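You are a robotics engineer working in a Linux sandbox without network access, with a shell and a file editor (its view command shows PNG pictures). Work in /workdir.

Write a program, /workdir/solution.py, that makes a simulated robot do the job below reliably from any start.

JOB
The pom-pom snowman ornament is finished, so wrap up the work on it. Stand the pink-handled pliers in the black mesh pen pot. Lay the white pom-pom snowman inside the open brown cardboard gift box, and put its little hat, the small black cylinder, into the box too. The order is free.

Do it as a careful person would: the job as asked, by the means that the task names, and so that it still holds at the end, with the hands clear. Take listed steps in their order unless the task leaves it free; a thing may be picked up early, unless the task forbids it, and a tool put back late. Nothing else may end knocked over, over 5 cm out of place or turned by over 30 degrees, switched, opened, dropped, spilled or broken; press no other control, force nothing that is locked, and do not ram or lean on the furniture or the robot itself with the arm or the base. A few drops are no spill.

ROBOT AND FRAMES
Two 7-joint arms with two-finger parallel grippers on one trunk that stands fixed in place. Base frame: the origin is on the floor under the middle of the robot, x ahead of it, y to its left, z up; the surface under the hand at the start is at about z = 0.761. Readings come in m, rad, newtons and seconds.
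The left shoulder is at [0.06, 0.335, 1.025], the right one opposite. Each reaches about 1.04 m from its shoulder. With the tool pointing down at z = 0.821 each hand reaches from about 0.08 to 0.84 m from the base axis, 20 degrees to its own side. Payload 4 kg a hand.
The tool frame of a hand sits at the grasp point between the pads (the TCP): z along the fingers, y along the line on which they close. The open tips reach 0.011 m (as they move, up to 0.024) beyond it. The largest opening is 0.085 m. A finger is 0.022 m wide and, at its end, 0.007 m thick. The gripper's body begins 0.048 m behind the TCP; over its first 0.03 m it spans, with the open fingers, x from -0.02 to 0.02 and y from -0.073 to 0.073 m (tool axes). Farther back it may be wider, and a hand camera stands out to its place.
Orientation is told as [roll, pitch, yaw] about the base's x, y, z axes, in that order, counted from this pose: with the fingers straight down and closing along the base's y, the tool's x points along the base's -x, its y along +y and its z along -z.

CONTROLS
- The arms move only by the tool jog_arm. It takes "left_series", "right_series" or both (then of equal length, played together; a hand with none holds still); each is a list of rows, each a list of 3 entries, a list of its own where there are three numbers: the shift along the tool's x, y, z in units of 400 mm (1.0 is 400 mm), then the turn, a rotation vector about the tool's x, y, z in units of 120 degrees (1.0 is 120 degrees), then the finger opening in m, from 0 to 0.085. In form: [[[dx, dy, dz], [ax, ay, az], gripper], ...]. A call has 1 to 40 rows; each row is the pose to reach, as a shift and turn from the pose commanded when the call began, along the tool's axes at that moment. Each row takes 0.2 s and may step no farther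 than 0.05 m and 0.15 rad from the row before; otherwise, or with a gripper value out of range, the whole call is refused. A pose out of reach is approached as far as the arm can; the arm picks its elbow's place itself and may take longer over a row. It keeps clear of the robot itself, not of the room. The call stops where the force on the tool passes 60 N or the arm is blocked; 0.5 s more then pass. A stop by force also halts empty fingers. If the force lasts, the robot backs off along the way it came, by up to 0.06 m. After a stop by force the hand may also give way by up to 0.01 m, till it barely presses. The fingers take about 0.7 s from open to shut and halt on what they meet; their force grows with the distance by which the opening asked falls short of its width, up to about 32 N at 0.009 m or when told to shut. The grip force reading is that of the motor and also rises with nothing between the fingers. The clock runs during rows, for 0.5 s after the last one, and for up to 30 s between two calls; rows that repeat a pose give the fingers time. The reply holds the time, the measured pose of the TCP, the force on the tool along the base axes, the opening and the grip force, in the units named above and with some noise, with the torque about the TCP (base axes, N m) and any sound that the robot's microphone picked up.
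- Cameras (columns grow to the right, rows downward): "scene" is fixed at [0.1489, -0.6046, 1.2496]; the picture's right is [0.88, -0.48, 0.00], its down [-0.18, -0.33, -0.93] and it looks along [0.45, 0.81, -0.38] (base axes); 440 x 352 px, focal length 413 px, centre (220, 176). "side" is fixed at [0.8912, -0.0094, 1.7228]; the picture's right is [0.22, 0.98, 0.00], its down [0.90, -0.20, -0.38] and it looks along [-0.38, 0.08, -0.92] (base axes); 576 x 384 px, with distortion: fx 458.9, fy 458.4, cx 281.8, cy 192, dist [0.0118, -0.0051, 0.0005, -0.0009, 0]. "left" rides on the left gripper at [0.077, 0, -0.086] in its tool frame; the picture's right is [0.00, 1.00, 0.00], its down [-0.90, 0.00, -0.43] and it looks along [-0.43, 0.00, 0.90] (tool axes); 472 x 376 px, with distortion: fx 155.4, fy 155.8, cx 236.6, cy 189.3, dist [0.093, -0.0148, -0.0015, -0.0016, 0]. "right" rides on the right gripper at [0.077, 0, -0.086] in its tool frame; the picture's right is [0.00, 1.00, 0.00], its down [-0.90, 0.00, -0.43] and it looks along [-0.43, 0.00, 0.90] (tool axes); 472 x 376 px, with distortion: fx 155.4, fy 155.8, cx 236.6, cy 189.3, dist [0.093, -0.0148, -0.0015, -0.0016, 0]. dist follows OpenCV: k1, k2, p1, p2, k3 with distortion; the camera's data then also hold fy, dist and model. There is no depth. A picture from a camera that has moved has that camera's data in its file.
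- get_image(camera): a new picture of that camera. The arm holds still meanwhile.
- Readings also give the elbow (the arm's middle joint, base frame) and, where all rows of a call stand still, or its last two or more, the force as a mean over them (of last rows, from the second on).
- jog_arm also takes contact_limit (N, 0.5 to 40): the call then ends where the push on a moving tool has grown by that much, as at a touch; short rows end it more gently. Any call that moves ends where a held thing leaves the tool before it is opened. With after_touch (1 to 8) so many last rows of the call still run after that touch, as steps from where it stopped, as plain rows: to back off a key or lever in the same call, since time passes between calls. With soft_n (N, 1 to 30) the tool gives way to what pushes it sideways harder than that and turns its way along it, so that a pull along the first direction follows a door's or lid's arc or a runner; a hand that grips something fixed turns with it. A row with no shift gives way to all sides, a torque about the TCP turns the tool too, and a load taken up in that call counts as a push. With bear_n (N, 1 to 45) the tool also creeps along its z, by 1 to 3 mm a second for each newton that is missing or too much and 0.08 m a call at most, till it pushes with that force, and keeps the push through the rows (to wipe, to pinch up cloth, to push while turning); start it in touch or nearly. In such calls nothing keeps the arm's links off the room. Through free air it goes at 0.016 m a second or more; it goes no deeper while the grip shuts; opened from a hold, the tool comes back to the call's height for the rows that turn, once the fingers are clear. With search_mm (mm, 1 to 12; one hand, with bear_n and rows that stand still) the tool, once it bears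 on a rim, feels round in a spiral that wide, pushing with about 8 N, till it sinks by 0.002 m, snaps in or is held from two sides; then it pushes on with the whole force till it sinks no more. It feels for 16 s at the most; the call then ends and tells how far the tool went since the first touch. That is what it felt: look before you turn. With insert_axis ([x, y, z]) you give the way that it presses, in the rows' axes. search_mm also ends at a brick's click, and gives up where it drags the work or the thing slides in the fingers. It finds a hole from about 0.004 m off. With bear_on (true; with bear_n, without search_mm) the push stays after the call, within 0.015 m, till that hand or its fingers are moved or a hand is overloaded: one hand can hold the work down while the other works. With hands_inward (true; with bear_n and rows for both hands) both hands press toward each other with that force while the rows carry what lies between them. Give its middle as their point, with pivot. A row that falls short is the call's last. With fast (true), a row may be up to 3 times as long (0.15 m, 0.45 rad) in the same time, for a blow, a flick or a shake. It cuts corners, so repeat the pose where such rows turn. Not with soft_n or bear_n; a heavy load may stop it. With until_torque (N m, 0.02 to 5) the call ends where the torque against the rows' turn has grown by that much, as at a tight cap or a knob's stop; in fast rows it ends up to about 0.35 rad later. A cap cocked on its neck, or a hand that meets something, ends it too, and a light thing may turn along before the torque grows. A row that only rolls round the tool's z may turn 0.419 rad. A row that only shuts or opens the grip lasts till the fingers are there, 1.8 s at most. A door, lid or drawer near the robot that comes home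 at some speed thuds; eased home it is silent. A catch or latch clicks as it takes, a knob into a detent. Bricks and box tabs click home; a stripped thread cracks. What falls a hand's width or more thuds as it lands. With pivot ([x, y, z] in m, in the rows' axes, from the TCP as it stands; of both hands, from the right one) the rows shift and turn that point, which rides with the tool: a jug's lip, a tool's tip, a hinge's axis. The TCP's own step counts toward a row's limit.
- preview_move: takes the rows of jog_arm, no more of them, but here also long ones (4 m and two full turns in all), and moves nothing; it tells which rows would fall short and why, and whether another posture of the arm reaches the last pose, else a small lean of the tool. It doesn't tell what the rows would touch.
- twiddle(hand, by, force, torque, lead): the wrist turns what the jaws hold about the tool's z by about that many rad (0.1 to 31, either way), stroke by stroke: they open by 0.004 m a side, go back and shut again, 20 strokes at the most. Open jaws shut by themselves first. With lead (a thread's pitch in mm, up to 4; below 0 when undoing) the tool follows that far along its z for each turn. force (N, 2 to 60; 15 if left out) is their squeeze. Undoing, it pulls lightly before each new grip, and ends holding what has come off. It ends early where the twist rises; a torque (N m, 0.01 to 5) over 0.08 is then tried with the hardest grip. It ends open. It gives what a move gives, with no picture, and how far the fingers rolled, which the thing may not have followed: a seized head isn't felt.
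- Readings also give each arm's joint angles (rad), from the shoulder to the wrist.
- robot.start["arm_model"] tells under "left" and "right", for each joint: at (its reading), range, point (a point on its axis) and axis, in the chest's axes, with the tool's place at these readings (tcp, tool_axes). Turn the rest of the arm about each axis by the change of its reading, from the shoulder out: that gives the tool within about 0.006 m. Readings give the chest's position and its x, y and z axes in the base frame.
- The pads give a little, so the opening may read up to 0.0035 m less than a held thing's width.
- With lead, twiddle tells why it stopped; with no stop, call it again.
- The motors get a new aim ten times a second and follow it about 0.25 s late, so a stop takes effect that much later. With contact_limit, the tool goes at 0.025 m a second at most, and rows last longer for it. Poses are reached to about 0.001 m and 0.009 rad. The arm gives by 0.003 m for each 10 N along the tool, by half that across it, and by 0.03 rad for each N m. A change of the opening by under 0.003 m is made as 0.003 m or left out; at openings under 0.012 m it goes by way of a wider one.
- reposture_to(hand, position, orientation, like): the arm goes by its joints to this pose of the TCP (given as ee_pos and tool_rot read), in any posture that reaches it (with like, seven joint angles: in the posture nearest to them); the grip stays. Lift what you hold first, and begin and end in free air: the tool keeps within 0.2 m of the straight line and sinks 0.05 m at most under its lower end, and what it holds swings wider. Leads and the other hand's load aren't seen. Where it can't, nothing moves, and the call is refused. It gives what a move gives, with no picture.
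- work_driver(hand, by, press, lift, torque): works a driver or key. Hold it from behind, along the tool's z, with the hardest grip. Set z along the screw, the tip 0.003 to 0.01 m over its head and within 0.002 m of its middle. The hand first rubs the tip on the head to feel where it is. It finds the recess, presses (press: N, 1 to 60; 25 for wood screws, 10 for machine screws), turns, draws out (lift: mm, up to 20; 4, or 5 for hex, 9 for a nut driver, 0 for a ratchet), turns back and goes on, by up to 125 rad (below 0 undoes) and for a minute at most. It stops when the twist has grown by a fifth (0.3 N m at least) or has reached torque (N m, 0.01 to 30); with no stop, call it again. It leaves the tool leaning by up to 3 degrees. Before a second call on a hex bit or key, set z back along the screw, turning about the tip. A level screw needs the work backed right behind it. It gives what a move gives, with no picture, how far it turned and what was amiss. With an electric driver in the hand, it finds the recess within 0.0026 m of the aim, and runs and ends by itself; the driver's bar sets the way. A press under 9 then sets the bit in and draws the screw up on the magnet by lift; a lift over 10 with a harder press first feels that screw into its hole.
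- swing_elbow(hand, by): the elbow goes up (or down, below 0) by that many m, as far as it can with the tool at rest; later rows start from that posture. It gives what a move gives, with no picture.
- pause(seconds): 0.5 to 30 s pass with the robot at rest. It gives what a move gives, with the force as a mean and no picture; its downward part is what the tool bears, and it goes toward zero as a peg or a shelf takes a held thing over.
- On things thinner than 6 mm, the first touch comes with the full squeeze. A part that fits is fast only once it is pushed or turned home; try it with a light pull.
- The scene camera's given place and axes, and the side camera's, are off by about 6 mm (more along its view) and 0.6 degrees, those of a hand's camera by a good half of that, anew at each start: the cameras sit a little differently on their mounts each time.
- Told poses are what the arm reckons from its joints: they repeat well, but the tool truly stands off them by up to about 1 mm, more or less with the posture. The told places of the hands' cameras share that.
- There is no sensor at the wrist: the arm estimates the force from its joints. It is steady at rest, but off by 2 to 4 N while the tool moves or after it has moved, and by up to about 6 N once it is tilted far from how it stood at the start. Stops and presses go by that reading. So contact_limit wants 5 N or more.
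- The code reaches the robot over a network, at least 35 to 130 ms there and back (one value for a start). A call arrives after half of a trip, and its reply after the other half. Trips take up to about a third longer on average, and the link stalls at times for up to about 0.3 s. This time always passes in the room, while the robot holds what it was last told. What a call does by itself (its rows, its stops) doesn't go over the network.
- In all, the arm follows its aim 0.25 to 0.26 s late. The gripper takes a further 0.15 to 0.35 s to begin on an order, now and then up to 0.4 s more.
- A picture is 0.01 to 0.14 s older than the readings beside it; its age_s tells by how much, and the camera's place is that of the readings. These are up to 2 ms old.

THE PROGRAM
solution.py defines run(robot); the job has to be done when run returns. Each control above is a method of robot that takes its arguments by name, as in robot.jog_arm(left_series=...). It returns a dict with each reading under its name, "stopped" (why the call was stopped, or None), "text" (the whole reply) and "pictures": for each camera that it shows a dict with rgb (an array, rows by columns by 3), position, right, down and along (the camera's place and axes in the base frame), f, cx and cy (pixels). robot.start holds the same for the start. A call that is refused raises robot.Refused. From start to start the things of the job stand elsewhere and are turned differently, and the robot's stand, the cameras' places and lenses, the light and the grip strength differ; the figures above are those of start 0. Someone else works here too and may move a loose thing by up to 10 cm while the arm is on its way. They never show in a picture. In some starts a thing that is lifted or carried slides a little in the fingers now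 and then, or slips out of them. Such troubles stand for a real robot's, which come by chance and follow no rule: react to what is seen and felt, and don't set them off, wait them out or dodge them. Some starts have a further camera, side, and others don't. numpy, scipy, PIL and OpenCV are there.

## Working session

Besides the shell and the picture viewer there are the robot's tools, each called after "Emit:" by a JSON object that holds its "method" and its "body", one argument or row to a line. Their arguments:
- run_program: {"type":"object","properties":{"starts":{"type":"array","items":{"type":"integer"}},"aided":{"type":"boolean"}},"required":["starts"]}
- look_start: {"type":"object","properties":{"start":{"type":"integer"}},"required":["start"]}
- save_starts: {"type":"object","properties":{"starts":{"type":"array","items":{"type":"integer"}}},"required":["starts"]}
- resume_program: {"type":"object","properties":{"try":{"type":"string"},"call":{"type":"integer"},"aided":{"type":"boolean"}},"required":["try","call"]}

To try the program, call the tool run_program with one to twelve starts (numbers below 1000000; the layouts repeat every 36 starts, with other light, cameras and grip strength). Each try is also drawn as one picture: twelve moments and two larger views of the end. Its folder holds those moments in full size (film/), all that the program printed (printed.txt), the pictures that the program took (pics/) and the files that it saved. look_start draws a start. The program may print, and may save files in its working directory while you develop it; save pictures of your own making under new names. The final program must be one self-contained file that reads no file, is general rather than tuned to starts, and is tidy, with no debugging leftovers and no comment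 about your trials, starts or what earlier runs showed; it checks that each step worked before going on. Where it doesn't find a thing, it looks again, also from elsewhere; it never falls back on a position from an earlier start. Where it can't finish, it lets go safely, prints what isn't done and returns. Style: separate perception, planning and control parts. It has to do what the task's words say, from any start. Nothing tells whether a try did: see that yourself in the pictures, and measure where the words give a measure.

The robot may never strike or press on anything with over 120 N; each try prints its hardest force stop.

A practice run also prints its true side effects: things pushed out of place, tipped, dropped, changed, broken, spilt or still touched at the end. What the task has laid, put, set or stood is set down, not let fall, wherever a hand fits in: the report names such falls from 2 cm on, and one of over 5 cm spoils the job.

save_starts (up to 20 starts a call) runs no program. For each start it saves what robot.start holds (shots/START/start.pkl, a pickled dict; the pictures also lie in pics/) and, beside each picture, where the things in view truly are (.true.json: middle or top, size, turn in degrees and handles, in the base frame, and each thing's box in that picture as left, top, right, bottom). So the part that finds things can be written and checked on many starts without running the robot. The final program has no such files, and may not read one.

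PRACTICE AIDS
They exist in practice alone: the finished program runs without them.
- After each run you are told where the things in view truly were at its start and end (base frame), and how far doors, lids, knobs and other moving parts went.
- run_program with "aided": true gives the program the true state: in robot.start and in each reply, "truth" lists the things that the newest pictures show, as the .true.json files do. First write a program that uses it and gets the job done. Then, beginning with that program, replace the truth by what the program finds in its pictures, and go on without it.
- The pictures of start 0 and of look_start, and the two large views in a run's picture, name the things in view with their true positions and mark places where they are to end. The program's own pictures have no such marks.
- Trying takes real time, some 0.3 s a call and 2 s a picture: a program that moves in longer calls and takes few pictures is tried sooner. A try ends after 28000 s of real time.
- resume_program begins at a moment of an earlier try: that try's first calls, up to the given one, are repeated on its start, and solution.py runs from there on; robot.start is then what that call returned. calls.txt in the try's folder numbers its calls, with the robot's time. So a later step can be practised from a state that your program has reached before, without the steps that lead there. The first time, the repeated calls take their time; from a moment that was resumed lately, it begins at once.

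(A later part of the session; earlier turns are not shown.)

```bash
cd /workdir && ls && wc -l src/*.py && cat build.sh && cat src/00_head.py src/10_geometry.py
```

```text
__pycache__
build.sh
calls.log
dev
pics
runs
shots
solution.py
src
start0
view
   19 src/00_head.py
  251 src/10_geometry.py
  192 src/20_views.py
   91 src/21_calibration.py
  270 src/22_fit.py
  258 src/23_scene.py
  337 src/30_planning.py
  135 src/40_control.py
  290 src/50_job.py
 1843 total
#!/bin/sh
cd /workdir; if [ "$1" = dev ]; then cat src/*.py dev/hooks.py > solution.py; else cat src/*.py > solution.py; fi; python -m py_compile solution.py && wc -l solution.py
"""Wrap up the snowman ornament: hat and snowman into the gift box, pliers into the pen pot.

Parts: geometry (frames, shapes, kinematics), perception (pictures to poses),
planning (poses to grasps and set-downs), control (motions) and the job itself.
All poses are 4 x 4 matrices in the base frame, lengths in m, angles in rad.
"""
import copy
import functools
import itertools
import zlib
from dataclasses import dataclass, replace

import cv2
import numpy as np
from scipy import optimize
from scipy.spatial.transform import Rotation

cv2.setNumThreads(1)

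# ======================================================================================
# Geometry
# ======================================================================================

TABLE_Z = 0.761
SAFE_Z = TABLE_Z + 0.120    # over everything that stands on the table
FULL_OPENING = 0.085
SIDES = {"left": 1, "right": -1}
UP = np.array([0.0, 0.0, 1.0])
DEG = np.pi / 180

BOX_SIZE = np.array([0.125, 0.085, 0.070])      # frame: middle of the underside, x lengthwise
BOX_WALL, BOX_FLOOR = 0.003, 0.004
POT_RADIUS, POT_HEIGHT, POT_FLOOR = 0.040, 0.098, 0.004     # frame: middle of the underside
HAT_RADIUS, HAT_HEIGHT = 0.0125, 0.022          # frame: its middle
BALL_CENTRES = np.array([[0, 0, 0], [0.046, 0, -0.005]])    # snowman: body, head
BALL_RADII = np.array([0.026, 0.021])
FLUFF = 0.003                                   # loose yarn around each ball
NOSE = np.array([0.044, -0.004, 0.019])
HANDLE_RADIUS = 0.0045                          # pliers' frame: tip of the jaws, handles along -x
HANDLE_LINE = np.array([[-0.050, 0.006], [-0.0685, 0.0136], [-0.0885, 0.0203], [-0.1085, 0.0224],
                        [-0.1285, 0.0205], [-0.149, 0.0155]])
PLIERS_PIVOT = np.array([-0.0225, 0.0, 0.0])


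def frame(position=(0, 0, 0), rotation=np.eye(3)):
    """A pose, or a stack of poses."""
    pose = np.zeros(np.broadcast_shapes(np.shape(position)[:-1], rotation.shape[:-2]) + (4, 4))
    pose[..., :3, :3], pose[..., :3, 3], pose[..., 3, 3] = rotation, position, 1
    return pose


def carry(pose, points):
    """Points of a frame, expressed in its parent; pose may be a stack of poses."""
    moved = np.asarray(points) @ np.swapaxes(pose[..., :3, :3], -1, -2)
    return moved + (pose[:3, 3] if pose.ndim == 2 else pose[:, None, :3, 3])


def in_batches(measure, poses, points):
    """A measure of some points of a frame in each of many poses, taken a few at a time to spare memory."""
    return np.concatenate([measure(carry(batch, points)) for batch in np.array_split(poses, len(poses) // 64 + 1)])


def shifted(pose, shift):
    return frame(pose[..., :3, 3] + shift, pose[..., :3, :3])


def raised(pose, rise):
    return shifted(pose, np.multiply.outer(rise, UP))


def lowest(pose, points):
    """The height of the lowest of some points of a frame."""
    return (pose[..., 2, :3] @ points.T).min(axis=-1) + pose[..., 2, 3]


def turn(vector):
    return Rotation.from_rotvec(vector).as_matrix()


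def yaw_pitch_roll(yaw, pitch, roll):
    return Rotation.from_euler("ZYX", np.stack(np.broadcast_arrays(yaw, pitch, roll), axis=-1)).as_matrix()


def turn_vector(rotation):
    return Rotation.from_matrix(rotation).as_rotvec()


def level(angle):
    """The horizontal unit vector with this heading."""
    return np.stack([np.cos(angle), np.sin(angle), np.zeros_like(angle)], axis=-1)


def heading(vector):
    return np.arctan2(vector[..., 1], vector[..., 0])


def dot(a, b):
    return np.sum(a * b, axis=-1)


def wrap(angle):
    return (angle + np.pi) % (2 * np.pi) - np.pi


def lean(angle, toward):
    """The turn that swings a downward axis by an angle toward a heading."""
    return turn(angle * level(toward - np.pi / 2))


def hand_down(camera_heading, pitch=0.0, roll=0.0):
    """Tool axes with the fingers down and the camera on the side of a heading; pitch swings them to that side."""
    return yaw_pitch_roll(camera_heading, -pitch, np.pi + roll)


def gap_between(a, b):
    """Distance and angle between two poses."""
    return (np.linalg.norm(a[:3, 3] - b[:3, 3]),
            np.linalg.norm(turn_vector(a[:3, :3].T @ b[:3, :3])))


def combinations(*choices):
    return np.array(list(itertools.product(*choices)), float)


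def cuboid(xs, ys, zs):
    return combinations(xs, ys, zs)


def circle(radius, z=0.0, count=24):
    angles = np.linspace(0, 2 * np.pi, count, endpoint=False)
    return np.c_[radius * np.cos(angles), radius * np.sin(angles), np.full(count, z)]


def cylinder(radius, bottom, top, count=24):
    return np.r_[circle(radius, bottom, count), circle(radius, top, count)]


def sphere(radius, count=120):
    z = np.linspace(-1, 1, count)
    angles = np.arange(count) * np.pi * (3 - np.sqrt(5))
    return radius * np.c_[np.sqrt(1 - z * z) * np.cos(angles), np.sqrt(1 - z * z) * np.sin(angles), z]


def tip_reach(opening):
    """How far the fingertips stand beyond the TCP; they move on an arc."""
    return np.sqrt(0.0575 ** 2 - (opening / 2 - 0.0055) ** 2) - 0.033


def finger_sections(opening):
    """The links of one finger and half of the palm: (half width in x, outline in tool y, z)."""
    pad = np.array([opening / 2, tip_reach(opening)])
    elbow, crank = pad + [0.026, -0.051], np.array([0.062, pad[1] - 0.098])
    knuckle, root = pad + [0.008, -0.044], np.array([0.013, -0.077])
    across = np.array([0.006, 0.0])
    return [
        (0.011, pad + [[0, 0], [0.008, 0], [0.0145, -0.012], [0.0145, -0.040], [0, -0.040]]),
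        (0.0135, pad + [[0, -0.040], [0.0145, -0.039], [0.027, -0.043], [0.032, -0.051], [0, -0.051]]),
        (0.0135, np.array([elbow - across, elbow + across, crank + across, crank - across])),
        (0.0195, np.array([knuckle + [0, 0.005], knuckle + across, root + across, root - across,
                           knuckle - across])),
        (0.020, np.array([[0, -0.048], [0.024, -0.048], [0.042, -0.080], [0, -0.080]])),
    ]


def gripper_parts(opening):
    """Convex parts of fingers and palm in the tool frame."""
    return [np.array([[x, side * y, z] for x in (-half, half) for y, z in outline])
            for side in (1, -1) for half, outline in finger_sections(opening)]


WRIST_PARTS = [cylinder(0.043, -0.140, -0.080, 12), cylinder(0.047, -0.350, -0.140, 12),
               cuboid((0.035, 0.105), (-0.025, 0.025), (-0.125, -0.075))]


@functools.cache
def hand_points(opening, spacing=0.005):
    """Points on the outside of the whole hand in the tool frame."""
    points = []
    for half, outline in finger_sections(opening):
        for a, b in zip(outline, np.roll(outline, -1, axis=0)):
            count = int(np.ceil(np.linalg.norm(b - a) / spacing))
            for y, z in np.linspace(a, b, count, endpoint=False):
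                points.append(cuboid((-half, 0, half), (-y, y), (z,)))
    points += [circle(0.040 if z > -0.14 else 0.047, z, 12) for z in np.arange(-0.09, -0.36, -0.03)]
    points.append(cuboid(np.linspace(0.06, 0.105, 4), (-0.025, 0, 0.025), (-0.125, -0.075)))
    return np.concatenate(points)


class Kinematics:
    """One arm's joints, from the model that the robot tells at the start."""

    STRETCH = 0.728     # farthest comfortable distance from the shoulder to the wrist

    def __init__(self, start, side):
        model = start["arm_model"][side]
        chest = frame(start["chest position"], np.array(start["chest axes"]).T)
        self.rest, self.limits = np.array(model["at"]), np.array(model["range"])
        self.points = carry(chest, model["point"])
        self.axes = np.array(model["axis"]) @ chest[:3, :3].T
        self.axes /= np.linalg.norm(self.axes, axis=1, keepdims=True)
        tool_axes = Rotation.from_matrix(np.array(model["tool_axes"]).T).as_matrix()
        self.tool = chest @ frame(model["tcp"], tool_axes)
        self.shoulder = self.points[1]
        self.hand_length = (self.tool[:3, 3] - self.points[5]) @ self.tool[:3, 2]
        self.upper_arm, self.forearm = np.linalg.norm(np.diff(self.points[1::2], axis=0), axis=1)
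        self.spin = self.axes[0, 2]

    def chain(self, joints):
        """The tool pose, and each joint's point and axis."""
        rotation, shift = np.eye(3), np.zeros(3)
        points, axes = np.empty((7, 3)), np.empty((7, 3))
        for i, step in enumerate(turn(self.axes * (joints - self.rest)[:, None])):
            points[i], axes[i] = rotation @ self.points[i] + shift, rotation @ self.axes[i]
            rotation = rotation @ step
            shift = points[i] - rotation @ self.points[i]
        return frame(shift, rotation) @ self.tool, points, axes

    def wrist(self, poses):
        """The wrist's place as seen from the shoulder."""
        return poses[..., :3, 3] - self.hand_length * poses[..., :3, 2] - self.shoulder

    def stretch(self, poses):
        return np.linalg.norm(self.wrist(poses), axis=-1)

    def within_reach(self, pose):
        """The pose, drawn in level toward the shoulder as far as the arm needs."""
        wrist = self.wrist(pose)
        excess = np.hypot(*wrist[:2]) - np.sqrt(max(self.STRETCH ** 2 - wrist[2] ** 2, 0))
        return shifted(pose, -max(excess, 0) * level(heading(wrist)))

    def wrist_angles(self, poses):
        """The last three joints' angles when the elbow stands straight over the line from shoulder to wrist."""
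        wrist = self.wrist(poses)
        stretch = np.linalg.norm(wrist, axis=-1, keepdims=True)
        dip = np.arccos(np.clip((self.forearm ** 2 + stretch ** 2 - self.upper_arm ** 2)
                                / (2 * self.forearm * stretch), -1, 1))
        normal = level(heading(wrist) + np.pi / 2)
        forearm = (np.cos(dip) * wrist + np.sin(dip) * np.cross(normal, wrist)) / stretch
        hinge = np.cross(forearm, poses[..., :3, 2])
        hinge *= np.where(dot(hinge, normal) < 0, -1, 1)[..., None] / np.linalg.norm(hinge, axis=-1, keepdims=True)
        return (np.arctan2(dot(np.cross(normal, hinge), forearm), dot(normal, hinge)),
                np.arctan2(dot(np.cross(forearm, poses[..., :3, 2]), hinge), dot(forearm, poses[..., :3, 2])),
                np.arctan2(dot(poses[..., :3, 0], hinge), -dot(poses[..., :3, 1], hinge)))

    def solve(self, pose):
        """Joint angles with the elbow up that put the tool at a pose, or None."""
        if self.stretch(pose) > self.STRETCH + 0.004:
            return None
        wrist = self.wrist(pose)
        bend = 2 * np.arccos(min(np.linalg.norm(wrist) / (self.upper_arm + self.forearm), 0.99))
        slope = np.arctan2(np.hypot(wrist[0], wrist[1]), wrist[2]) - 0.43 * bend
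        twist, flex, roll = self.wrist_angles(pose)
        joints = np.array([self.spin * heading(wrist), slope, 0, bend, -self.spin * twist, flex, self.spin * roll])
        for _ in range(60):
            tool, points, axes = self.chain(joints)
            error = np.r_[pose[:3, 3] - tool[:3, 3], 0.3 * turn_vector(pose[:3, :3] @ tool[:3, :3].T)]
            if np.linalg.norm(error) < 5e-4:
                return joints if abs(joints[2]) < 0.5 else None
            jacobian = np.r_[np.cross(axes, tool[:3, 3] - points).T, 0.3 * axes.T]
            step = jacobian.T @ np.linalg.solve(jacobian @ jacobian.T + 1e-4 * np.eye(6), error)
            joints = np.clip(joints + step * min(1, 0.3 / np.abs(step).max()),
                             self.limits[:, 0] + 0.08, self.limits[:, 1] - 0.08)
        return None


def tool_pose(readings, side):
    rotation = Rotation.from_euler("xyz", readings[side + "_tool_rot"]).as_matrix()
    return frame(readings[side + "_ee_pos"], rotation @ hand_down(np.pi))
```

```bash
cd /workdir && cat src/50_job.py && cat src/40_control.py
```

```text
# ======================================================================================
# The job
# ======================================================================================

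SETBACKS = (Setback, ValueError, LookupError, cv2.error)    # an odd picture can upset the numerics, too


class Job:
    """Stows the things one after the other, checks each step, and begins it anew after a setback."""

    ATTEMPTS = 9
    MIDDLE = np.array([0.65, 0.10, TABLE_Z])    # of the part of the table that the arms reach

    def __init__(self, robot):
        self.rig = Rig(robot)
        self.scene = Scene(robot.start["pictures"], {side: arm.model for side, arm in self.rig.arms.items()})
        self.scene.add(robot.start["pictures"], robot.start)
        self.arm = self.rig.arms["left"]    # the arm at work
        self.parked = set()
        self.grasp = None                   # how the load was taken
        self.origin = None                  # the tool pose at which it was taken

    # ---- moving about ----

    @property
    def centre(self):
        return self.scene.poses["box"][:3, 3] if "box" in self.scene.poses else self.MIDDLE

    def outline(self, arm):
        """Points of a hand and its load in the tool frame."""
        points, load = hand_points(arm.opening, 0.012), self.scene.load
        if load and load.side == arm.side:
            points = np.r_[points, carry(load.in_hand, KINDS[load.name].points)]
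        return points

    def over(self, tool, height=SAFE_Z):
        return over(self.arm.model, tool, self.outline(self.arm), height)

    def rise(self):
        """Lifts the hand at work straight up, clear of everything."""
        goal = self.over(self.arm.pose)
        if goal[2, 3] > self.arm.pose[2, 3] + 0.004:
            self.arm.move(goal, step=0.02)

    def travel(self, goal):
        self.rise()
        self.arm.travel(goal, self.outline(self.arm))

    def use(self, side):
        """Puts one arm to work and parks the other."""
        for other in set(SIDES) - {side} - self.parked:
            self.arm = self.rig.arms[other]
            self.travel(park_pose(self.arm.model, self.centre))
            self.parked.add(other)
        self.arm = self.rig.arms[side]
        self.parked.discard(side)

    # ---- looking ----

    def look(self, everywhere=False):
        """Looks with the hand at work, and with the fixed cameras too; gives the things that have moved."""
        cameras = [self.arm.side] + (self.rig.fixed_cameras if everywhere else [])
        views = self.scene.add({camera: self.rig.picture(camera) for camera in cameras}, self.rig.readings)
        return self.scene.review(views)

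    def check(self, name=None, everywhere=False):
        """Looks whether a thing is still in its place, and feels whether the load is still in the hand."""
        if name in self.look(everywhere):
            raise Setback(f"the cameras show the {name} out of place")
        load = self.scene.load
        if load and not self.arm.holds(self.grasp.grip.widths):
            raise Setback(f"the fingers no longer hold the {load.name} as they did")

    def sides_near(self, place, distance=0.85):
        distances = {side: np.linalg.norm((place - arm.model.shoulder)[:2]) for side, arm in self.rig.arms.items()}
        return [side for side in SIDES if distances[side] <= max(distance, min(distances.values()))]

    def look_from(self, side, viewpoint, everywhere=False):
        """Takes a look from a viewpoint, or from as near to it as the hand gets."""
        try:
            self.use(side)
            self.travel(self.over(viewpoint))
        except Setback:
            if self.scene.load:
                raise
        self.look(everywhere)

    def survey(self):
        self.scene.search("box")
        for side in self.sides_near(self.centre):
            first, second = survey_poses(self.scene.models[side], self.centre)
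            self.look_from(side, first)
            self.look_from(side, second, everywhere=True)
        for name in KINDS:
            self.scene.search(name)

    def viewpoints(self, name):
        """Ever more places from which to look for a thing, with the hand to use."""
        last_place = self.scene.last_places.get(name, self.centre)
        for place in [last_place] + [self.MIDDLE + [0, y, 0] for y in (0.0, -0.3, 0.3, 0.6)]:
            near = self.sides_near(place, 0.75)
            side = self.arm.side if self.scene.load or self.arm.side in near else near[0]
            model = self.scene.models[side]
            close = list(close_viewpoints(model, place)) if place is last_place else []
            for viewpoint in close + survey_poses(model, place):
                yield side, viewpoint

    def locate(self, *names):
        """Makes sure that the poses of some things are known."""
        viewpoints = {name: self.viewpoints(name) for name in names}
        while missing := [name for name in names if name not in self.scene.poses and not self.scene.search(name)]:
            side, viewpoint = next(viewpoints[missing[0]], (None, None))
            if side is None:
                raise DeadEnd(f"the {missing[0]} was not found")
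            self.look_from(side, viewpoint, everywhere=True)

    # ---- picking up ----

    def fetch(self, name):
        """Takes a thing in a way that suits its container; where there is none, it is moved to a better place."""
        scene, container = self.scene, CONTAINERS[name]
        for other in set(KINDS) - set(scene.poses):
            scene.search(other)
        set_downs = SET_DOWNS[container](scene, name)
        if grasp := plan_grasp(scene, name, SIDES, set_downs):
            return self.pick(name, grasp, set_downs)
        set_downs = TableSetDowns(scene, name)
        if grasp := plan_grasp(scene, name, SIDES, set_downs):
            self.pick(name, grasp, set_downs)
            self.lay_down(set_downs.best(self.arm.model, self.grasp)[1])
            raise Setback("it lay badly and had to be moved first")
        raise DeadEnd(f"no way was found to take it to the {container}")

    def pick(self, name, grasp, set_downs):
        scene = self.scene
        self.use(grasp.side)
        arm = self.arm
        arm.opening = grasp.grip.ready
        self.travel(self.over(grasp.tool(scene.poses[name]), SAFE_Z + 0.04))
        self.check(name)
        if not scene.examine(name):
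            raise Setback("what looked like it from afar is something else")
        grasp = plan_grasp(scene, name, [arm.side], set_downs)
        if grasp is None:
            raise Setback("seen from close by, the hand has no room to take it")
        arm.opening = grasp.grip.ready

        def goal():
            return off_the_table(grasp.tool(scene.poses[name]), grasp.grip)

        self.travel(self.over(goal()))
        self.check(name)
        arm.move(raised(goal(), 0.06), step=0.02)
        self.check(name)
        arm.move(raised(goal(), 0.055))
        if arm.feel(goal()) > 0.005:
            raise Setback(f"the hand met something on its way down to the {name}")
        self.check(name)
        arm.grip(grasp.grip.shut)
        if not arm.holds(grasp.grip.widths):
            arm.grip(grasp.grip.ready)
            scene.forget(name)
            raise Setback(f"the fingers did not close on the {name}")
        self.grasp, self.origin = grasp, arm.pose
        scene.take(name, arm.side, grasp.in_hand)
        self.rise()
        self.check()

    # ---- setting down ----

    def choose_set_down(self):
        """The tool pose for letting go, in the container's frame."""
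        load = self.scene.load
        container = CONTAINERS[load.name]
        if load.astray:
            raise Setback(f"the {load.name} does not show between the fingers")
        self.locate(container)
        grasp = Grasp(load.side, self.grasp.grip, load.in_hand)
        tool = SET_DOWNS[container](self.scene, load.name).best(self.arm.model, grasp)[1]
        if tool is None:
            raise DeadEnd(f"no way was found to put the {load.name} into the {container}")
        return np.linalg.inv(self.scene.poses[container]) @ tool

    def place(self):
        scene, arm, name = self.scene, self.arm, self.scene.load.name
        container = CONTAINERS[name]
        spot = self.choose_set_down()

        def goal():
            return scene.poses[container] @ spot

        self.travel(lookout(arm.model, goal(), self.outline(arm)))
        self.check(container, everywhere=True)
        for _ in range(3):
            spot, in_hand = self.choose_set_down(), scene.load.in_hand
            self.travel(self.over(goal()))
            self.check(container, everywhere=container == "pot")
            if scene.load.in_hand is in_hand and not scene.load.astray:
                break
        else:
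            raise DeadEnd(f"the {name} kept shifting in the fingers")
        rim = carry(scene.poses[container], KINDS[container].points)[:, 2].max()
        entry = self.over(goal(), rim + 0.012)
        arm.move(entry, step=0.02)
        self.check(container)
        arm.move(self.over(goal(), rim + 0.010))
        if arm.feel(self.over(goal(), rim - 0.025)) > 0.005:
            raise Setback(f"the {name} met the rim of the {container}")
        self.check(container, everywhere=container == "pot")
        if arm.feel(goal()) > 0.012:
            raise Setback(f"the {name} met something in the {container}")
        self.check(container, everywhere=container == "pot")
        self.let_go(self.grasp.grip.release)
        if container == "pot":
            arm.move(drawn_back(arm.pose), step=0.015)
        self.rise()
        self.look(everywhere=True)

    def let_go(self, opening):
        self.arm.grip(opening)
        self.scene.part_with(self.arm.pose)

    def lay_down(self, tool):
        """Sets the load down on the table."""
        self.travel(self.over(tool))
        self.arm.move(raised(tool, 0.05), step=0.02)
        self.arm.feel(tool)
        self.let_go(self.grasp.grip.ready)
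        self.rise()

    # ---- the whole ----

    def recover(self, give_back):
        """After a setback: gets the hand clear, and puts back a load that it is not sure of."""
        scene = self.scene
        if scene.load and self.arm.is_empty():
            scene.part_with(self.arm.pose)
        self.rise()
        self.look(everywhere=True)
        if scene.load and (give_back or scene.load.astray or not self.arm.holds(self.grasp.grip.widths)):
            self.lay_down(self.origin)
            self.look(everywhere=True)

    def is_stowed(self, name):
        self.locate(CONTAINERS[name], name)
        return self.scene.is_stowed(name)

    def stow(self, name):
        """Gets one thing into its container; tells whether it is there."""
        setbacks = []
        while len(setbacks) < self.ATTEMPTS and sum(isinstance(setback, DeadEnd) for setback in setbacks) < 3:
            try:
                if setbacks:
                    again = len(setbacks) > 1 and setbacks[-1].args == setbacks[-2].args
                    self.recover(give_back=again or isinstance(setbacks[-1], DeadEnd))
                if not self.scene.load:
                    if self.is_stowed(name):
                        return True
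                    self.fetch(name)
                self.place()
                if self.is_stowed(name):
                    return True
                raise Setback(f"it did not end up in the {CONTAINERS[name]}")
            except SETBACKS as setback:
                print(f"Setback with the {name}: {setback}.")
                setbacks.append(setback)
        self.clear_hand()
        return False

    def clear_hand(self):
        """Leaves the hand empty and clear of everything."""
        for _ in range(3):
            try:
                return self.recover(give_back=True)
            except SETBACKS as setback:
                print(f"Setback while clearing the hand: {setback}.")

    def run(self):
        try:
            self.survey()
        except SETBACKS as setback:
            print(f"Setback while surveying the table: {setback}.")
        stowed = [name for name in CONTAINERS if self.stow(name)]
        still_stowed = [name for name in stowed if self.stow(name)]
        for name, container in CONTAINERS.items():
            print(f"{'Done' if name in still_stowed else 'Not done'}: the {name} into the {container}.")


def run(robot):
    Job(robot).run()
# ======================================================================================
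# Control
# ======================================================================================

class Setback(Exception):
    """A step did not go as planned; the scene has to be looked at anew."""


class DeadEnd(Setback):
    """The same step cannot simply be tried again."""


class Rig:
    """The robot, its two arms and its latest readings."""

    def __init__(self, robot):
        self.robot, self.readings = robot, robot.start
        self.arms = {side: Arm(self, side) for side in SIDES}
        self.fixed_cameras = [name for name in robot.start["pictures"] if name not in SIDES]

    def call(self, control, **arguments):
        try:
            reply = getattr(self.robot, control)(**arguments)
        except self.robot.Refused as refusal:
            raise Setback(f"{control} was refused ({refusal})") from refusal
        if "left_ee_pos" in reply:
            self.readings = reply
        return reply

    def picture(self, camera):
        return self.call("get_image", camera=camera)["pictures"][camera]


class Arm:
    """Motions of one arm and its gripper."""

    ROWS_A_CALL = 40
    TOUCH_FORCE = 6.0
    HOLD_FORCE = 0.8

    def __init__(self, rig, side):
        self.rig, self.side = rig, side
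        self.model = Kinematics(rig.readings, side)
        self.opening = FULL_OPENING

    def read(self, name):
        return self.rig.readings[f"{self.side}_{name}"]

    @property
    def pose(self):
        return tool_pose(self.rig.readings, self.side)

    def _series(self, path):
        inverse = np.linalg.inv(self.pose)
        steps = [inverse @ pose for pose in path]
        return {self.side + "_series": [
            [(step[:3, 3] / 0.4).tolist(), (turn_vector(step[:3, :3]) / (120 * DEG)).tolist(),
             float(self.opening)] for step in steps]}

    def _follow(self, path, **options):
        """Runs along closely spaced poses; tells why it stopped early, if it did."""
        while path:
            here = self.pose
            leg = list(itertools.takewhile(lambda pose: gap_between(here, pose)[1] < 3.0,
                                           path[:self.ROWS_A_CALL]))
            if not leg:
                return "the hand is far from its path"
            stopped = self.rig.call("jog_arm", **self._series(leg), **options)["stopped"]
            if stopped:
                return stopped
            path = path[len(leg):]
        return None

    def _line(self, goal, step):
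        start = self.pose
        distance, angle = gap_between(start, goal)
        swing = turn_vector(start[:3, :3].T @ goal[:3, :3])
        count = int(max(1, np.ceil(distance / step), np.ceil(angle / (3 * step))))
        return [frame(start[:3, 3] + t * (goal[:3, 3] - start[:3, 3]), start[:3, :3] @ turn(t * swing))
                for t in np.arange(1, count + 1) / count]

    def _arc(self, goal, joints, outline, step):
        """The way on which all joints turn evenly, with hand and load kept from sagging."""
        start, now = self.pose, np.array(self.read("joint angles"))
        shares = np.linspace(0, 1, 201)
        poses = [self.model.chain(now + t * (joints - now))[0] for t in shares]
        first, last = start[:3, 3] - poses[0][:3, 3], goal[:3, 3] - poses[-1][:3, 3]
        floor = min(lowest(start, outline), lowest(goal, outline))
        poses = [over(self.model, shifted(pose, first + t * (last - first)), outline, floor)
                 for t, pose in zip(shares, poses)]
        gaps = np.array([gap_between(a, b) for a, b in zip(poses, poses[1:])])
        progress = np.cumsum(np.maximum(gaps[:, 0] / step, gaps[:, 1] / (3 * step)))
        marks = np.linspace(0, progress[-1], int(np.ceil(progress[-1])) + 1)[1:-1]
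        return [poses[i] for i in np.searchsorted(progress, marks) + 1] + [goal]

    def near(self, goal, distance=0.006, angle=2 * DEG):
        off, turned = gap_between(self.pose, goal)
        return off < distance and turned < angle

    def move(self, goal, step=0.03):
        """A straight move through free air."""
        stopped = self._follow(self._line(goal, step))
        if stopped or not self.near(goal):
            raise Setback(f"the {self.side} hand did not get through ({stopped or 'out of reach'})")

    def feel(self, goal):
        """A slow straight move that ends at a touch; tells how far short of the goal it ended."""
        self._follow(self._line(goal, 0.02), contact_limit=self.TOUCH_FORCE)
        return gap_between(self.pose, goal)[0]

    def travel(self, goal, outline, step=0.04):
        """A long move through free air, to the arm's usual posture for the goal."""
        joints = self.model.solve(goal)
        if joints is None:
            raise Setback(f"the {self.side} arm cannot reach its goal")
        stopped = self._follow(self._arc(goal, joints, outline, step))
        if stopped or not self.near(goal):
            raise Setback(f"the {self.side} hand did not get through ({stopped or 'out of reach'})")

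    def grip(self, opening):
        self.opening = opening
        self._follow([self.pose])

    def is_empty(self):
        """Whether nothing is between the fingers; if they feel nothing, they close further to make sure."""
        if not self.holds():
            self.grip(self.opening / 2)
        return not self.holds()

    def holds(self, widths=(0, FULL_OPENING)):
        """Whether the fingers press on something about this wide."""
        return self.read("grasp_force") > self.HOLD_FORCE and widths[0] < self.read("grip_width") < widths[1]
```

```bash
cd /workdir && cat src/30_planning.py
```

```text
# ======================================================================================
# Planning
# ======================================================================================

class Terrain:
    """How much room there is around points over a part of the table."""

    STEP = 0.003
    AMPLE = 0.015

    def __init__(self, scene, centre, without=(), reach=0.20):
        self.grid = Grid.around(centre, reach, reach / 100)
        heights, self.clutter, self.bare = scene.heights(self.grid, without)
        layers = [np.uint8(heights > z) for z in np.arange(TABLE_Z, SAFE_Z + 0.02, self.STEP)]
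        inside, outside = ([cv2.distanceTransform(layer ^ flip, cv2.DIST_L2, 5) for layer in layers] for flip in (0, 1))
        self.rooms = np.minimum(np.subtract(outside, inside) * self.grid.cell - self.grid.cell / 2, self.AMPLE)

    def room(self, points):
        """For each set of points, their least level distance from anything that stands about as high."""
        layers = np.clip((points[..., 2] - TABLE_Z) // self.STEP - 1, 0, len(self.rooms) - 1).astype(int)
        return self.rooms[(layers, *self.grid.index(points))].min(axis=-1)

    def crowding(self, poses, points):
        """For each pose of some points, a cost that grows as their room shrinks."""
        room = in_batches(self.room, poses, points)
        return np.where(room > -0.002, ((self.AMPLE - room) / 0.005) ** 2, np.inf)

    def litter(self, points):
        """For each set of points, the share that lies over thin clutter."""
        return self.clutter[self.grid.index(points)].mean(axis=-1)

    def is_bare(self, points):
        """For each set of points, whether all lie over the bare table."""
        return self.bare[self.grid.index(points)].all(axis=-1)


@dataclass(frozen=True)
class Grip:
    """One way of holding a thing: the openings, and how far the fingertips pass the point held."""
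    ready: float
    shut: float
    held: float
    release: float
    depth: float
    widths: tuple       # the readings that go with a sound hold


HAT_GRIP = Grip(ready=0.048, shut=0.012, held=0.023, release=0.032, depth=0.002, widths=(0.017, 0.034))
BODY_GRIP = Grip(ready=0.066, shut=0.022, held=0.022, release=0.058, depth=0.008, widths=(0.015, 0.050))
HEAD_GRIP = Grip(ready=0.056, shut=0.016, held=0.016, release=0.048, depth=0.007, widths=(0.010, 0.042))
HANDLES_GRIP = Grip(ready=0.070, shut=0.036, held=0.053, release=0.072, depth=0.012, widths=(0.042, 0.060))
TIGHT_HANDLES_GRIP = replace(HANDLES_GRIP, ready=0.063)
JOINT_GRIP = Grip(ready=0.040, shut=0.006, held=0.020, release=0.040, depth=0.010, widths=(0.013, 0.030))


@dataclass
class Grasp:
    side: str
    grip: Grip
    in_hand: np.ndarray     # the thing's pose in the tool frame

    def tool(self, pose):
        """The tool pose that goes with a pose of the thing."""
        return pose @ np.linalg.inv(self.in_hand)


def fingertips(opening):
    half = opening / 2
    return cuboid((-0.011, 0.011), (-half - 0.007, -half, half, half + 0.007), (tip_reach(opening),))


def off_the_table(tools, grip):
    """Tool poses, raised so far that the fingertips at most brush the table as they shut."""
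    tips = np.r_[fingertips(grip.ready), fingertips(grip.held)]
    return raised(tools, np.maximum(TABLE_Z - 0.0015 - lowest(tools, tips), 0))


def pinch(points, rotations, grip):
    """Tool poses that have points between the pads."""
    return off_the_table(frame(points, rotations) @ frame((grip.depth - tip_reach(grip.held)) * UP), grip)


def hat_grasps(kind, pose):
    yaw, pitch, roll = combinations(np.arange(0, 360, 15), np.arange(-48, 49, 8), (-8, 0, 8)).T * DEG
    yield (HAT_GRIP, pinch(pose[:3, 3], hand_down(yaw, pitch, roll), HAT_GRIP),
           (pitch / (25 * DEG)) ** 2 + (roll / (6 * DEG)) ** 2)


def snowman_grasps(kind, pose):
    for grip, centre, widest, cost in zip((BODY_GRIP, HEAD_GRIP), carry(pose, BALL_CENTRES), (40, 30), (0, 5)):
        way, skew, pitch, roll = combinations((0, 180), np.arange(-widest, widest + 1, 10),
                                              np.arange(-48, 49, 8), (-20, -10, 0, 10, 20)).T * DEG
        yield (grip, pinch(centre, hand_down(heading(pose[:3, 0]) + way + skew, pitch, roll), grip),
               cost + (skew / (35 * DEG)) ** 2 + (pitch / (25 * DEG)) ** 2 + (roll / (15 * DEG)) ** 2)


def pliers_grasps(kind, pose):
    """Across both handles, best with the camera away from the jaws; or across the joint, which shuts them."""
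    bank = np.arcsin(pose[2, 1]) * np.sign(pose[2, 2])
    axes = yaw_pitch_roll(heading(pose[:3, 0]), 0, bank * (abs(bank) > 12 * DEG))
    for grip, best, offsets, cost in ((HANDLES_GRIP, 0.113, np.arange(-0.018, 0.023, 0.005), 0),
                                      (TIGHT_HANDLES_GRIP, 0.113, np.arange(-0.018, 0.023, 0.005), 2),
                                      (JOINT_GRIP, 0.036, (-0.005, 0.0), 0)):
        grip = replace(grip, ready=grip.ready + kind.spread * (best + PLIERS_PIVOT[0] + 0.011))
        if grip.ready > FULL_OPENING:
            continue
        offset, way, skew, slope = combinations(offsets, (1, -1), np.array([-8, 0, 8]) * DEG,
                                                np.arange(-35, 36, 7) * DEG).T
        rotations = axes @ hand_down(np.arccos(-way) + skew, -way * slope)
        yield (grip, pinch(carry(pose, np.outer(best + offset, [-1, 0, 0])), rotations, grip),
               cost + (offset / 0.012) ** 2 + (skew / (6 * DEG)) ** 2 + 4 * (way < 0)
               + (slope / (20 * DEG)) ** 2 + (slope / (30 * DEG)) ** 6)


GRASPS = {"hat": hat_grasps, "snowman": snowman_grasps, "pliers": pliers_grasps}


def strain(model, tools, rise=0.075):
    """A cost for poses near the arm's limits; the hand has to come straight down onto them over some height."""
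    stretch = np.maximum(model.stretch(tools), model.stretch(raised(tools, rise)))
    twist, flex, roll = np.abs([model.wrist_angles(raised(tools, height)) for height in (0.0, 0.16)]).max(axis=0)
    crossing = -np.sign(model.shoulder[1]) * tools[..., 1, 3]
    wrist_height = model.wrist(tools)[..., 2] + model.shoulder[2] - TABLE_Z
    cost = (ramp(stretch, 0.69, 0.73) + 3 * ramp(stretch, 0.38, 0.27) + ramp(roll, 2.3, 3.0)
            + 4 * ramp(twist, 0.9, 1.5) + 4 * ramp(crossing, 0.0, 0.5) + 4 * ramp(wrist_height, 0.15, 0.10))
    possible = (stretch < model.STRETCH) & (stretch > 0.27) & (roll < 2.88) & (flex < 1.95) & (wrist_height > 0.10)
    return np.where(possible, cost, np.inf)


def pick_costs(terrain, tools, grip):
    """How near the hand comes to other things on the way in and while it shuts."""
    swept = np.concatenate([hand_points(opening, 0.007) for opening in np.linspace(grip.ready, grip.held, 3)])
    span = np.linspace(grip.held / 2, grip.ready / 2 + 0.007, 8)
    floor = cuboid(np.linspace(-0.012, 0.012, 9), np.r_[-span, span], (tip_reach(grip.held),))
    low_tips = lowest(tools, fingertips(grip.held)) < TABLE_Z + 0.008
    return terrain.crowding(tools, swept) + 40 * low_tips * terrain.litter(carry(tools, floor))


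def cheapest_reachable(model, tools, costs):
    """The cost and pose of the best of some poses for which the arm has a posture."""
    for k in np.argsort(costs)[:12]:
        if np.isfinite(costs[k]) and model.solve(tools[k]) is not None:
            return costs[k], tools[k]
    return np.inf, None


class BoxSetDowns:
    """Ways to set the hat or the snowman down on the floor of the box."""

    INNER = BOX_SIZE[:2] / 2 - BOX_WALL
    MARGIN = 0.005
    FALL = 0.013        # the most that a thing may sink when it is let go

    def __init__(self, scene, name):
        self.name, self.box, kind = name, scene.poses["box"], KINDS[name]
        self.terrain = Terrain(scene, self.box[:3, 3], without=(name, "box"))
        self.neighbour = next((carry(np.linalg.inv(self.box) @ scene.poses[other], KINDS[other].points)
                               for other in ("hat", "snowman") if other != name and scene.is_stowed(other)), None)
        rolls = (-14, -7, 0, 7, 14) if name == "hat" else (-30, -20, -10, 0, 10, 20, 30)
        yaw, pitch, roll, gap = (combinations(np.arange(0, 360, 10), (-14, -7, 0, 7, 14), rolls, (0, 4, 8, 11))
                                 * [DEG, DEG, DEG, 0.001]).T
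        poses = frame(rotation=yaw_pitch_roll(yaw, pitch, roll))
        poses = raised(poses, BOX_FLOOR + 0.001 + gap - lowest(poses, kind.points))
        fall = carry(poses, kind.points.mean(axis=0, keepdims=True))[:, 0, 2] - BOX_FLOOR - kind.rest
        costs = (fall / 0.008) ** 2 + (pitch / (20 * DEG)) ** 2 + (roll / (max(rolls) * DEG)) ** 2
        self.poses, self.costs = poses[fall < self.FALL], costs[fall < self.FALL]

    def _bounds(self, points):
        """Between which places a set of points can be shifted in the box without touching a wall."""
        deep = (points[..., 2] < BOX_SIZE[2] + 0.002)[..., None]
        return np.stack([-self.INNER - np.where(deep, points[..., :2], np.inf).min(axis=1),
                         self.INNER - np.where(deep, points[..., :2], -np.inf).max(axis=1)], axis=1)

    def _place_costs(self, poses):
        """The hat goes toward a corner, so that the snowman finds room beside it."""
        if self.name == "hat":
            centres, radii = poses[:, None, :3, 3], HAT_RADIUS
            costs = (self.INNER - HAT_RADIUS - np.abs(centres[:, 0, :2])) @ [1 / 0.02, 1 / 0.003]
        else:
            centres, radii, costs = carry(poses, BALL_CENTRES), BALL_RADII, 0
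        if self.neighbour is None:
            return costs + np.zeros(len(poses))
        outline = cv2.convexHull(np.float32(self.neighbour[:, :2]))[::2, 0]
        gaps = np.linalg.norm(centres[:, :, None, :2] - outline, axis=-1).min(axis=-1) - radii
        return costs + np.maximum(0.002 - gaps, 0).sum(axis=-1) / 0.003

    def best(self, model, grasp):
        near = model.stretch(self.box @ grasp.tool(self.poses)) < model.STRETCH + 0.02
        poses, costs = self.poses[near], self.costs[near]
        hand = hand_points(grasp.grip.release, 0.012)
        outline = np.r_[carry(np.linalg.inv(grasp.in_hand), hand), KINDS[self.name].points[::2]]
        low, high = in_batches(self._bounds, np.float32(poses), np.float32(outline)).swapaxes(0, 1)
        slack = np.minimum((high - low) / 2, self.MARGIN)
        costs += (((self.MARGIN - slack) / 0.002) ** 2).sum(axis=1)
        keep = [k for k in np.argsort(costs)[:600] if slack[k].min() > -0.001]
        if not keep:
            return np.inf, None
        shares = combinations((0.5, 0, 1), (0.5, 0, 1))[:, None]
        spots = (low + slack)[keep] * (1 - shares) + (high - slack)[keep] * shares
        poses = shifted(poses[keep], np.dstack([spots, np.zeros(spots.shape[:2])])).reshape(-1, 4, 4)
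        tools = self.box @ grasp.tool(poses)
        costs = (costs[keep] + 0.2 * np.abs(shares - 0.5).sum(axis=-1)).ravel()
        costs += self._place_costs(poses) + strain(model, tools)
        keep = np.argsort(costs)[:150]
        return cheapest_reachable(model, tools[keep], costs[keep] + self.terrain.crowding(tools[keep], hand))


def face_to_hand(poses, grasp):
    """Poses of the pliers, turned over if they were lying on their other face when they were taken."""
    return poses @ frame(rotation=turn([np.pi * (grasp.in_hand[2, 2] > 0), 0, 0]))


def drawn_back(tools):
    """Tool poses with the fingers drawn out from around the standing pliers, and no lower than before."""
    return shifted(tools, np.maximum(-0.10 * tools[..., :3, 2], [-np.inf, -np.inf, 0]))


class PotSetDowns:
    """Ways to stand the pliers in the pot: jaws on its floor, handles leaning a little away from the hand."""

    def __init__(self, scene, name):
        pot = scene.poses["pot"][:3, 3]
        self.terrain = Terrain(scene, pot, without=(name,), reach=0.45)
        toward, slant, drop = combinations(np.arange(0, 360, 10) * DEG, np.array([0, 6, 11]) * DEG,
                                           (0.0, 0.005, 0.010)).T
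        self.poses = frame(pot + np.outer(POT_FLOOR + 0.001 + drop, UP),
                           yaw_pitch_roll(toward + np.pi, np.pi / 2 - slant, 0))
        self.costs = ((slant - 6 * DEG) / (5 * DEG)) ** 2 + (drop / 0.006) ** 2

    def best(self, model, grasp):
        if np.linalg.norm(grasp.in_hand[:3, 3]) < POT_HEIGHT - 0.02:
            return np.inf, None
        tools = grasp.tool(face_to_hand(self.poses, grasp))
        sideways = wrap(heading(tools[:, :3, 2]) - heading(tools[:, :3, 3] - model.shoulder))
        costs = self.costs + (sideways / (45 * DEG)) ** 2 + strain(model, tools, rise=0.12)
        hand = hand_points(grasp.grip.release, 0.007)
        costs += np.maximum(self.terrain.crowding(tools, hand), self.terrain.crowding(drawn_back(tools), hand))
        return cheapest_reachable(model, tools, costs)


class TableSetDowns:
    """Ways to lay a thing down on a free part of the table, from where it is easy to take on to its container."""

    def __init__(self, scene, name):
        kind, container = KINDS[name], scene.poses[CONTAINERS[name]][:3, 3]
        self.name, here = name, carry(scene.poses[name], kind.middle)
        self.terrain = Terrain(scene, here, without=(name,), reach=0.36)
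        steps = np.arange(-0.24, 0.25, 0.03)
        x, y, yaw = combinations(steps, steps, np.arange(0, 360, 30) * DEG).T
        places = np.c_[here[0] + x, here[1] + y, np.full(len(x), TABLE_Z + kind.rest + 0.002)]
        poses = frame(places, yaw_pitch_roll(yaw, 0, 0)) @ frame(-kind.middle * [1, 1, 0])
        model = min(scene.models.values(), key=lambda model: np.linalg.norm(model.shoulder - container))
        grip, tools, costs = next(GRASPS[name](kind, poses[0]))
        onward = poses @ np.linalg.inv(poses[0]) @ tools[np.argmin(costs)]
        costs = (np.hypot(x, y) / 0.1 + 3 * strain(model, onward) + self.terrain.crowding(poses, kind.points[::8])
                 + self.terrain.crowding(onward, 1.15 * hand_points(grip.ready, 0.012)))
        below = carry(poses, kind.points[::8])
        usable = np.isfinite(costs) & self.terrain.is_bare(below) & (self.terrain.litter(below) == 0)
        self.poses, self.costs = poses[usable], costs[usable]

    def best(self, model, grasp):
        tools = off_the_table(grasp.tool(face_to_hand(self.poses, grasp)), grasp.grip)
        hand = hand_points(grasp.grip.ready, 0.012)
        return cheapest_reachable(model, tools, self.costs + strain(model, tools) + self.terrain.crowding(tools, hand))


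SET_DOWNS = {"box": BoxSetDowns, "pot": PotSetDowns}


def plan_grasp(scene, name, sides, set_downs):
    """The grasp that is best for picking a thing up and setting it down again, or None."""
    pose = scene.poses[name]
    terrain = Terrain(scene, carry(pose, KINDS[name].middle), without=(name,))
    options = []
    for grip, tools, costs in GRASPS[name](scene.kinds[name], pose):
        costs = costs + pick_costs(terrain, tools, grip)
        for side in sides:
            totals = costs + strain(scene.models[side], tools)
            options += [(totals[k], side, grip, tools[k]) for k in np.flatnonzero(np.isfinite(totals))]
    best, best_cost, easiest, tried = None, np.inf, np.inf, set()
    for cost, side, grip, tool in sorted(options, key=lambda option: option[0]):
        grasp = Grasp(side, grip, np.linalg.inv(tool) @ pose)
        alike = (side, grip, *grasp.in_hand[:3, 2:].round(3).ravel() + 0.0)
        if best and (cost + easiest > best_cost + 1.5 or len(tried) > 30):
            break
        if alike in tried or scene.models[side].solve(tool) is None:
            continue
        tried.add(alike)
        set_down_cost = set_downs.best(scene.models[side], grasp)[0]
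        easiest = min(easiest, set_down_cost)
        if cost + set_down_cost < best_cost:
            best, best_cost = grasp, cost + set_down_cost
    return best


def over(model, tool, outline, height=SAFE_Z):
    """The pose straight over a tool pose at which hand and load are above a height."""
    return model.within_reach(raised(tool, max(height - lowest(tool, outline), 0)))


def lookout(model, tool, outline):
    """A pose on the way to a set-down from which the hand's camera sees the container past the load."""
    ahead = heading(tool[:3, 2])
    excess = np.arccos(np.clip(-tool[2, 2], -1, 1)) - 40 * DEG
    if excess > 10 * DEG:
        tipped = over(model, frame(tool[:3, 3] - 0.12 * level(ahead), lean(-excess, ahead) @ tool[:3, :3]),
                      outline, SAFE_Z + 0.01)
        if model.solve(tipped) is not None:
            return tipped
    return over(model, tool, outline, SAFE_Z + 0.02)


def park_pose(model, work):
    """Where an idle hand is out of the other's way and out of the cameras' sight."""
    side = np.sign(model.shoulder[1])
    place = np.array([0.38, side * np.clip(side * work[1] + 0.45, 0.2, 0.48), 1.34])
    return frame(place, hand_down(heading(place - model.shoulder), 35 * DEG))


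def survey_poses(model, centre):
    """Two viewpoints from which a hand's camera sees the table around a place."""
    side, ahead = np.sign(model.shoulder[1]), heading(centre - model.shoulder)
    foot = model.shoulder * [1, 1, 0]
    return [frame(foot + 0.52 * level(ahead + side * 15 * DEG) + 1.05 * UP,
                  lean(15 * DEG, ahead - side * 45 * DEG) @ hand_down(ahead - side * 90 * DEG)),
            frame(foot + 0.66 * level(ahead) + 1.02 * UP, hand_down(ahead, 35 * DEG))]


def close_viewpoints(model, centre):
    """Viewpoints around a place, for what the survey leaves hidden."""
    ahead = heading(centre - model.shoulder)
    for forward, across, facing in ((-0.08, 0, 0), (0, 0.16, -90), (0, -0.16, 90), (-0.26, 0, 0), (0.10, 0, 0)):
        place = (centre + forward * level(ahead) + across * level(ahead + np.pi / 2)) * [1, 1, 0] + 1.0 * UP
        poses = [frame(place, lean(tilt * DEG, ahead) @ hand_down(ahead + facing * DEG)) for tilt in range(0, 50, 10)]
        yield next((pose for pose in poses if model.stretch(pose) < model.STRETCH), model.within_reach(poses[-1]))
```

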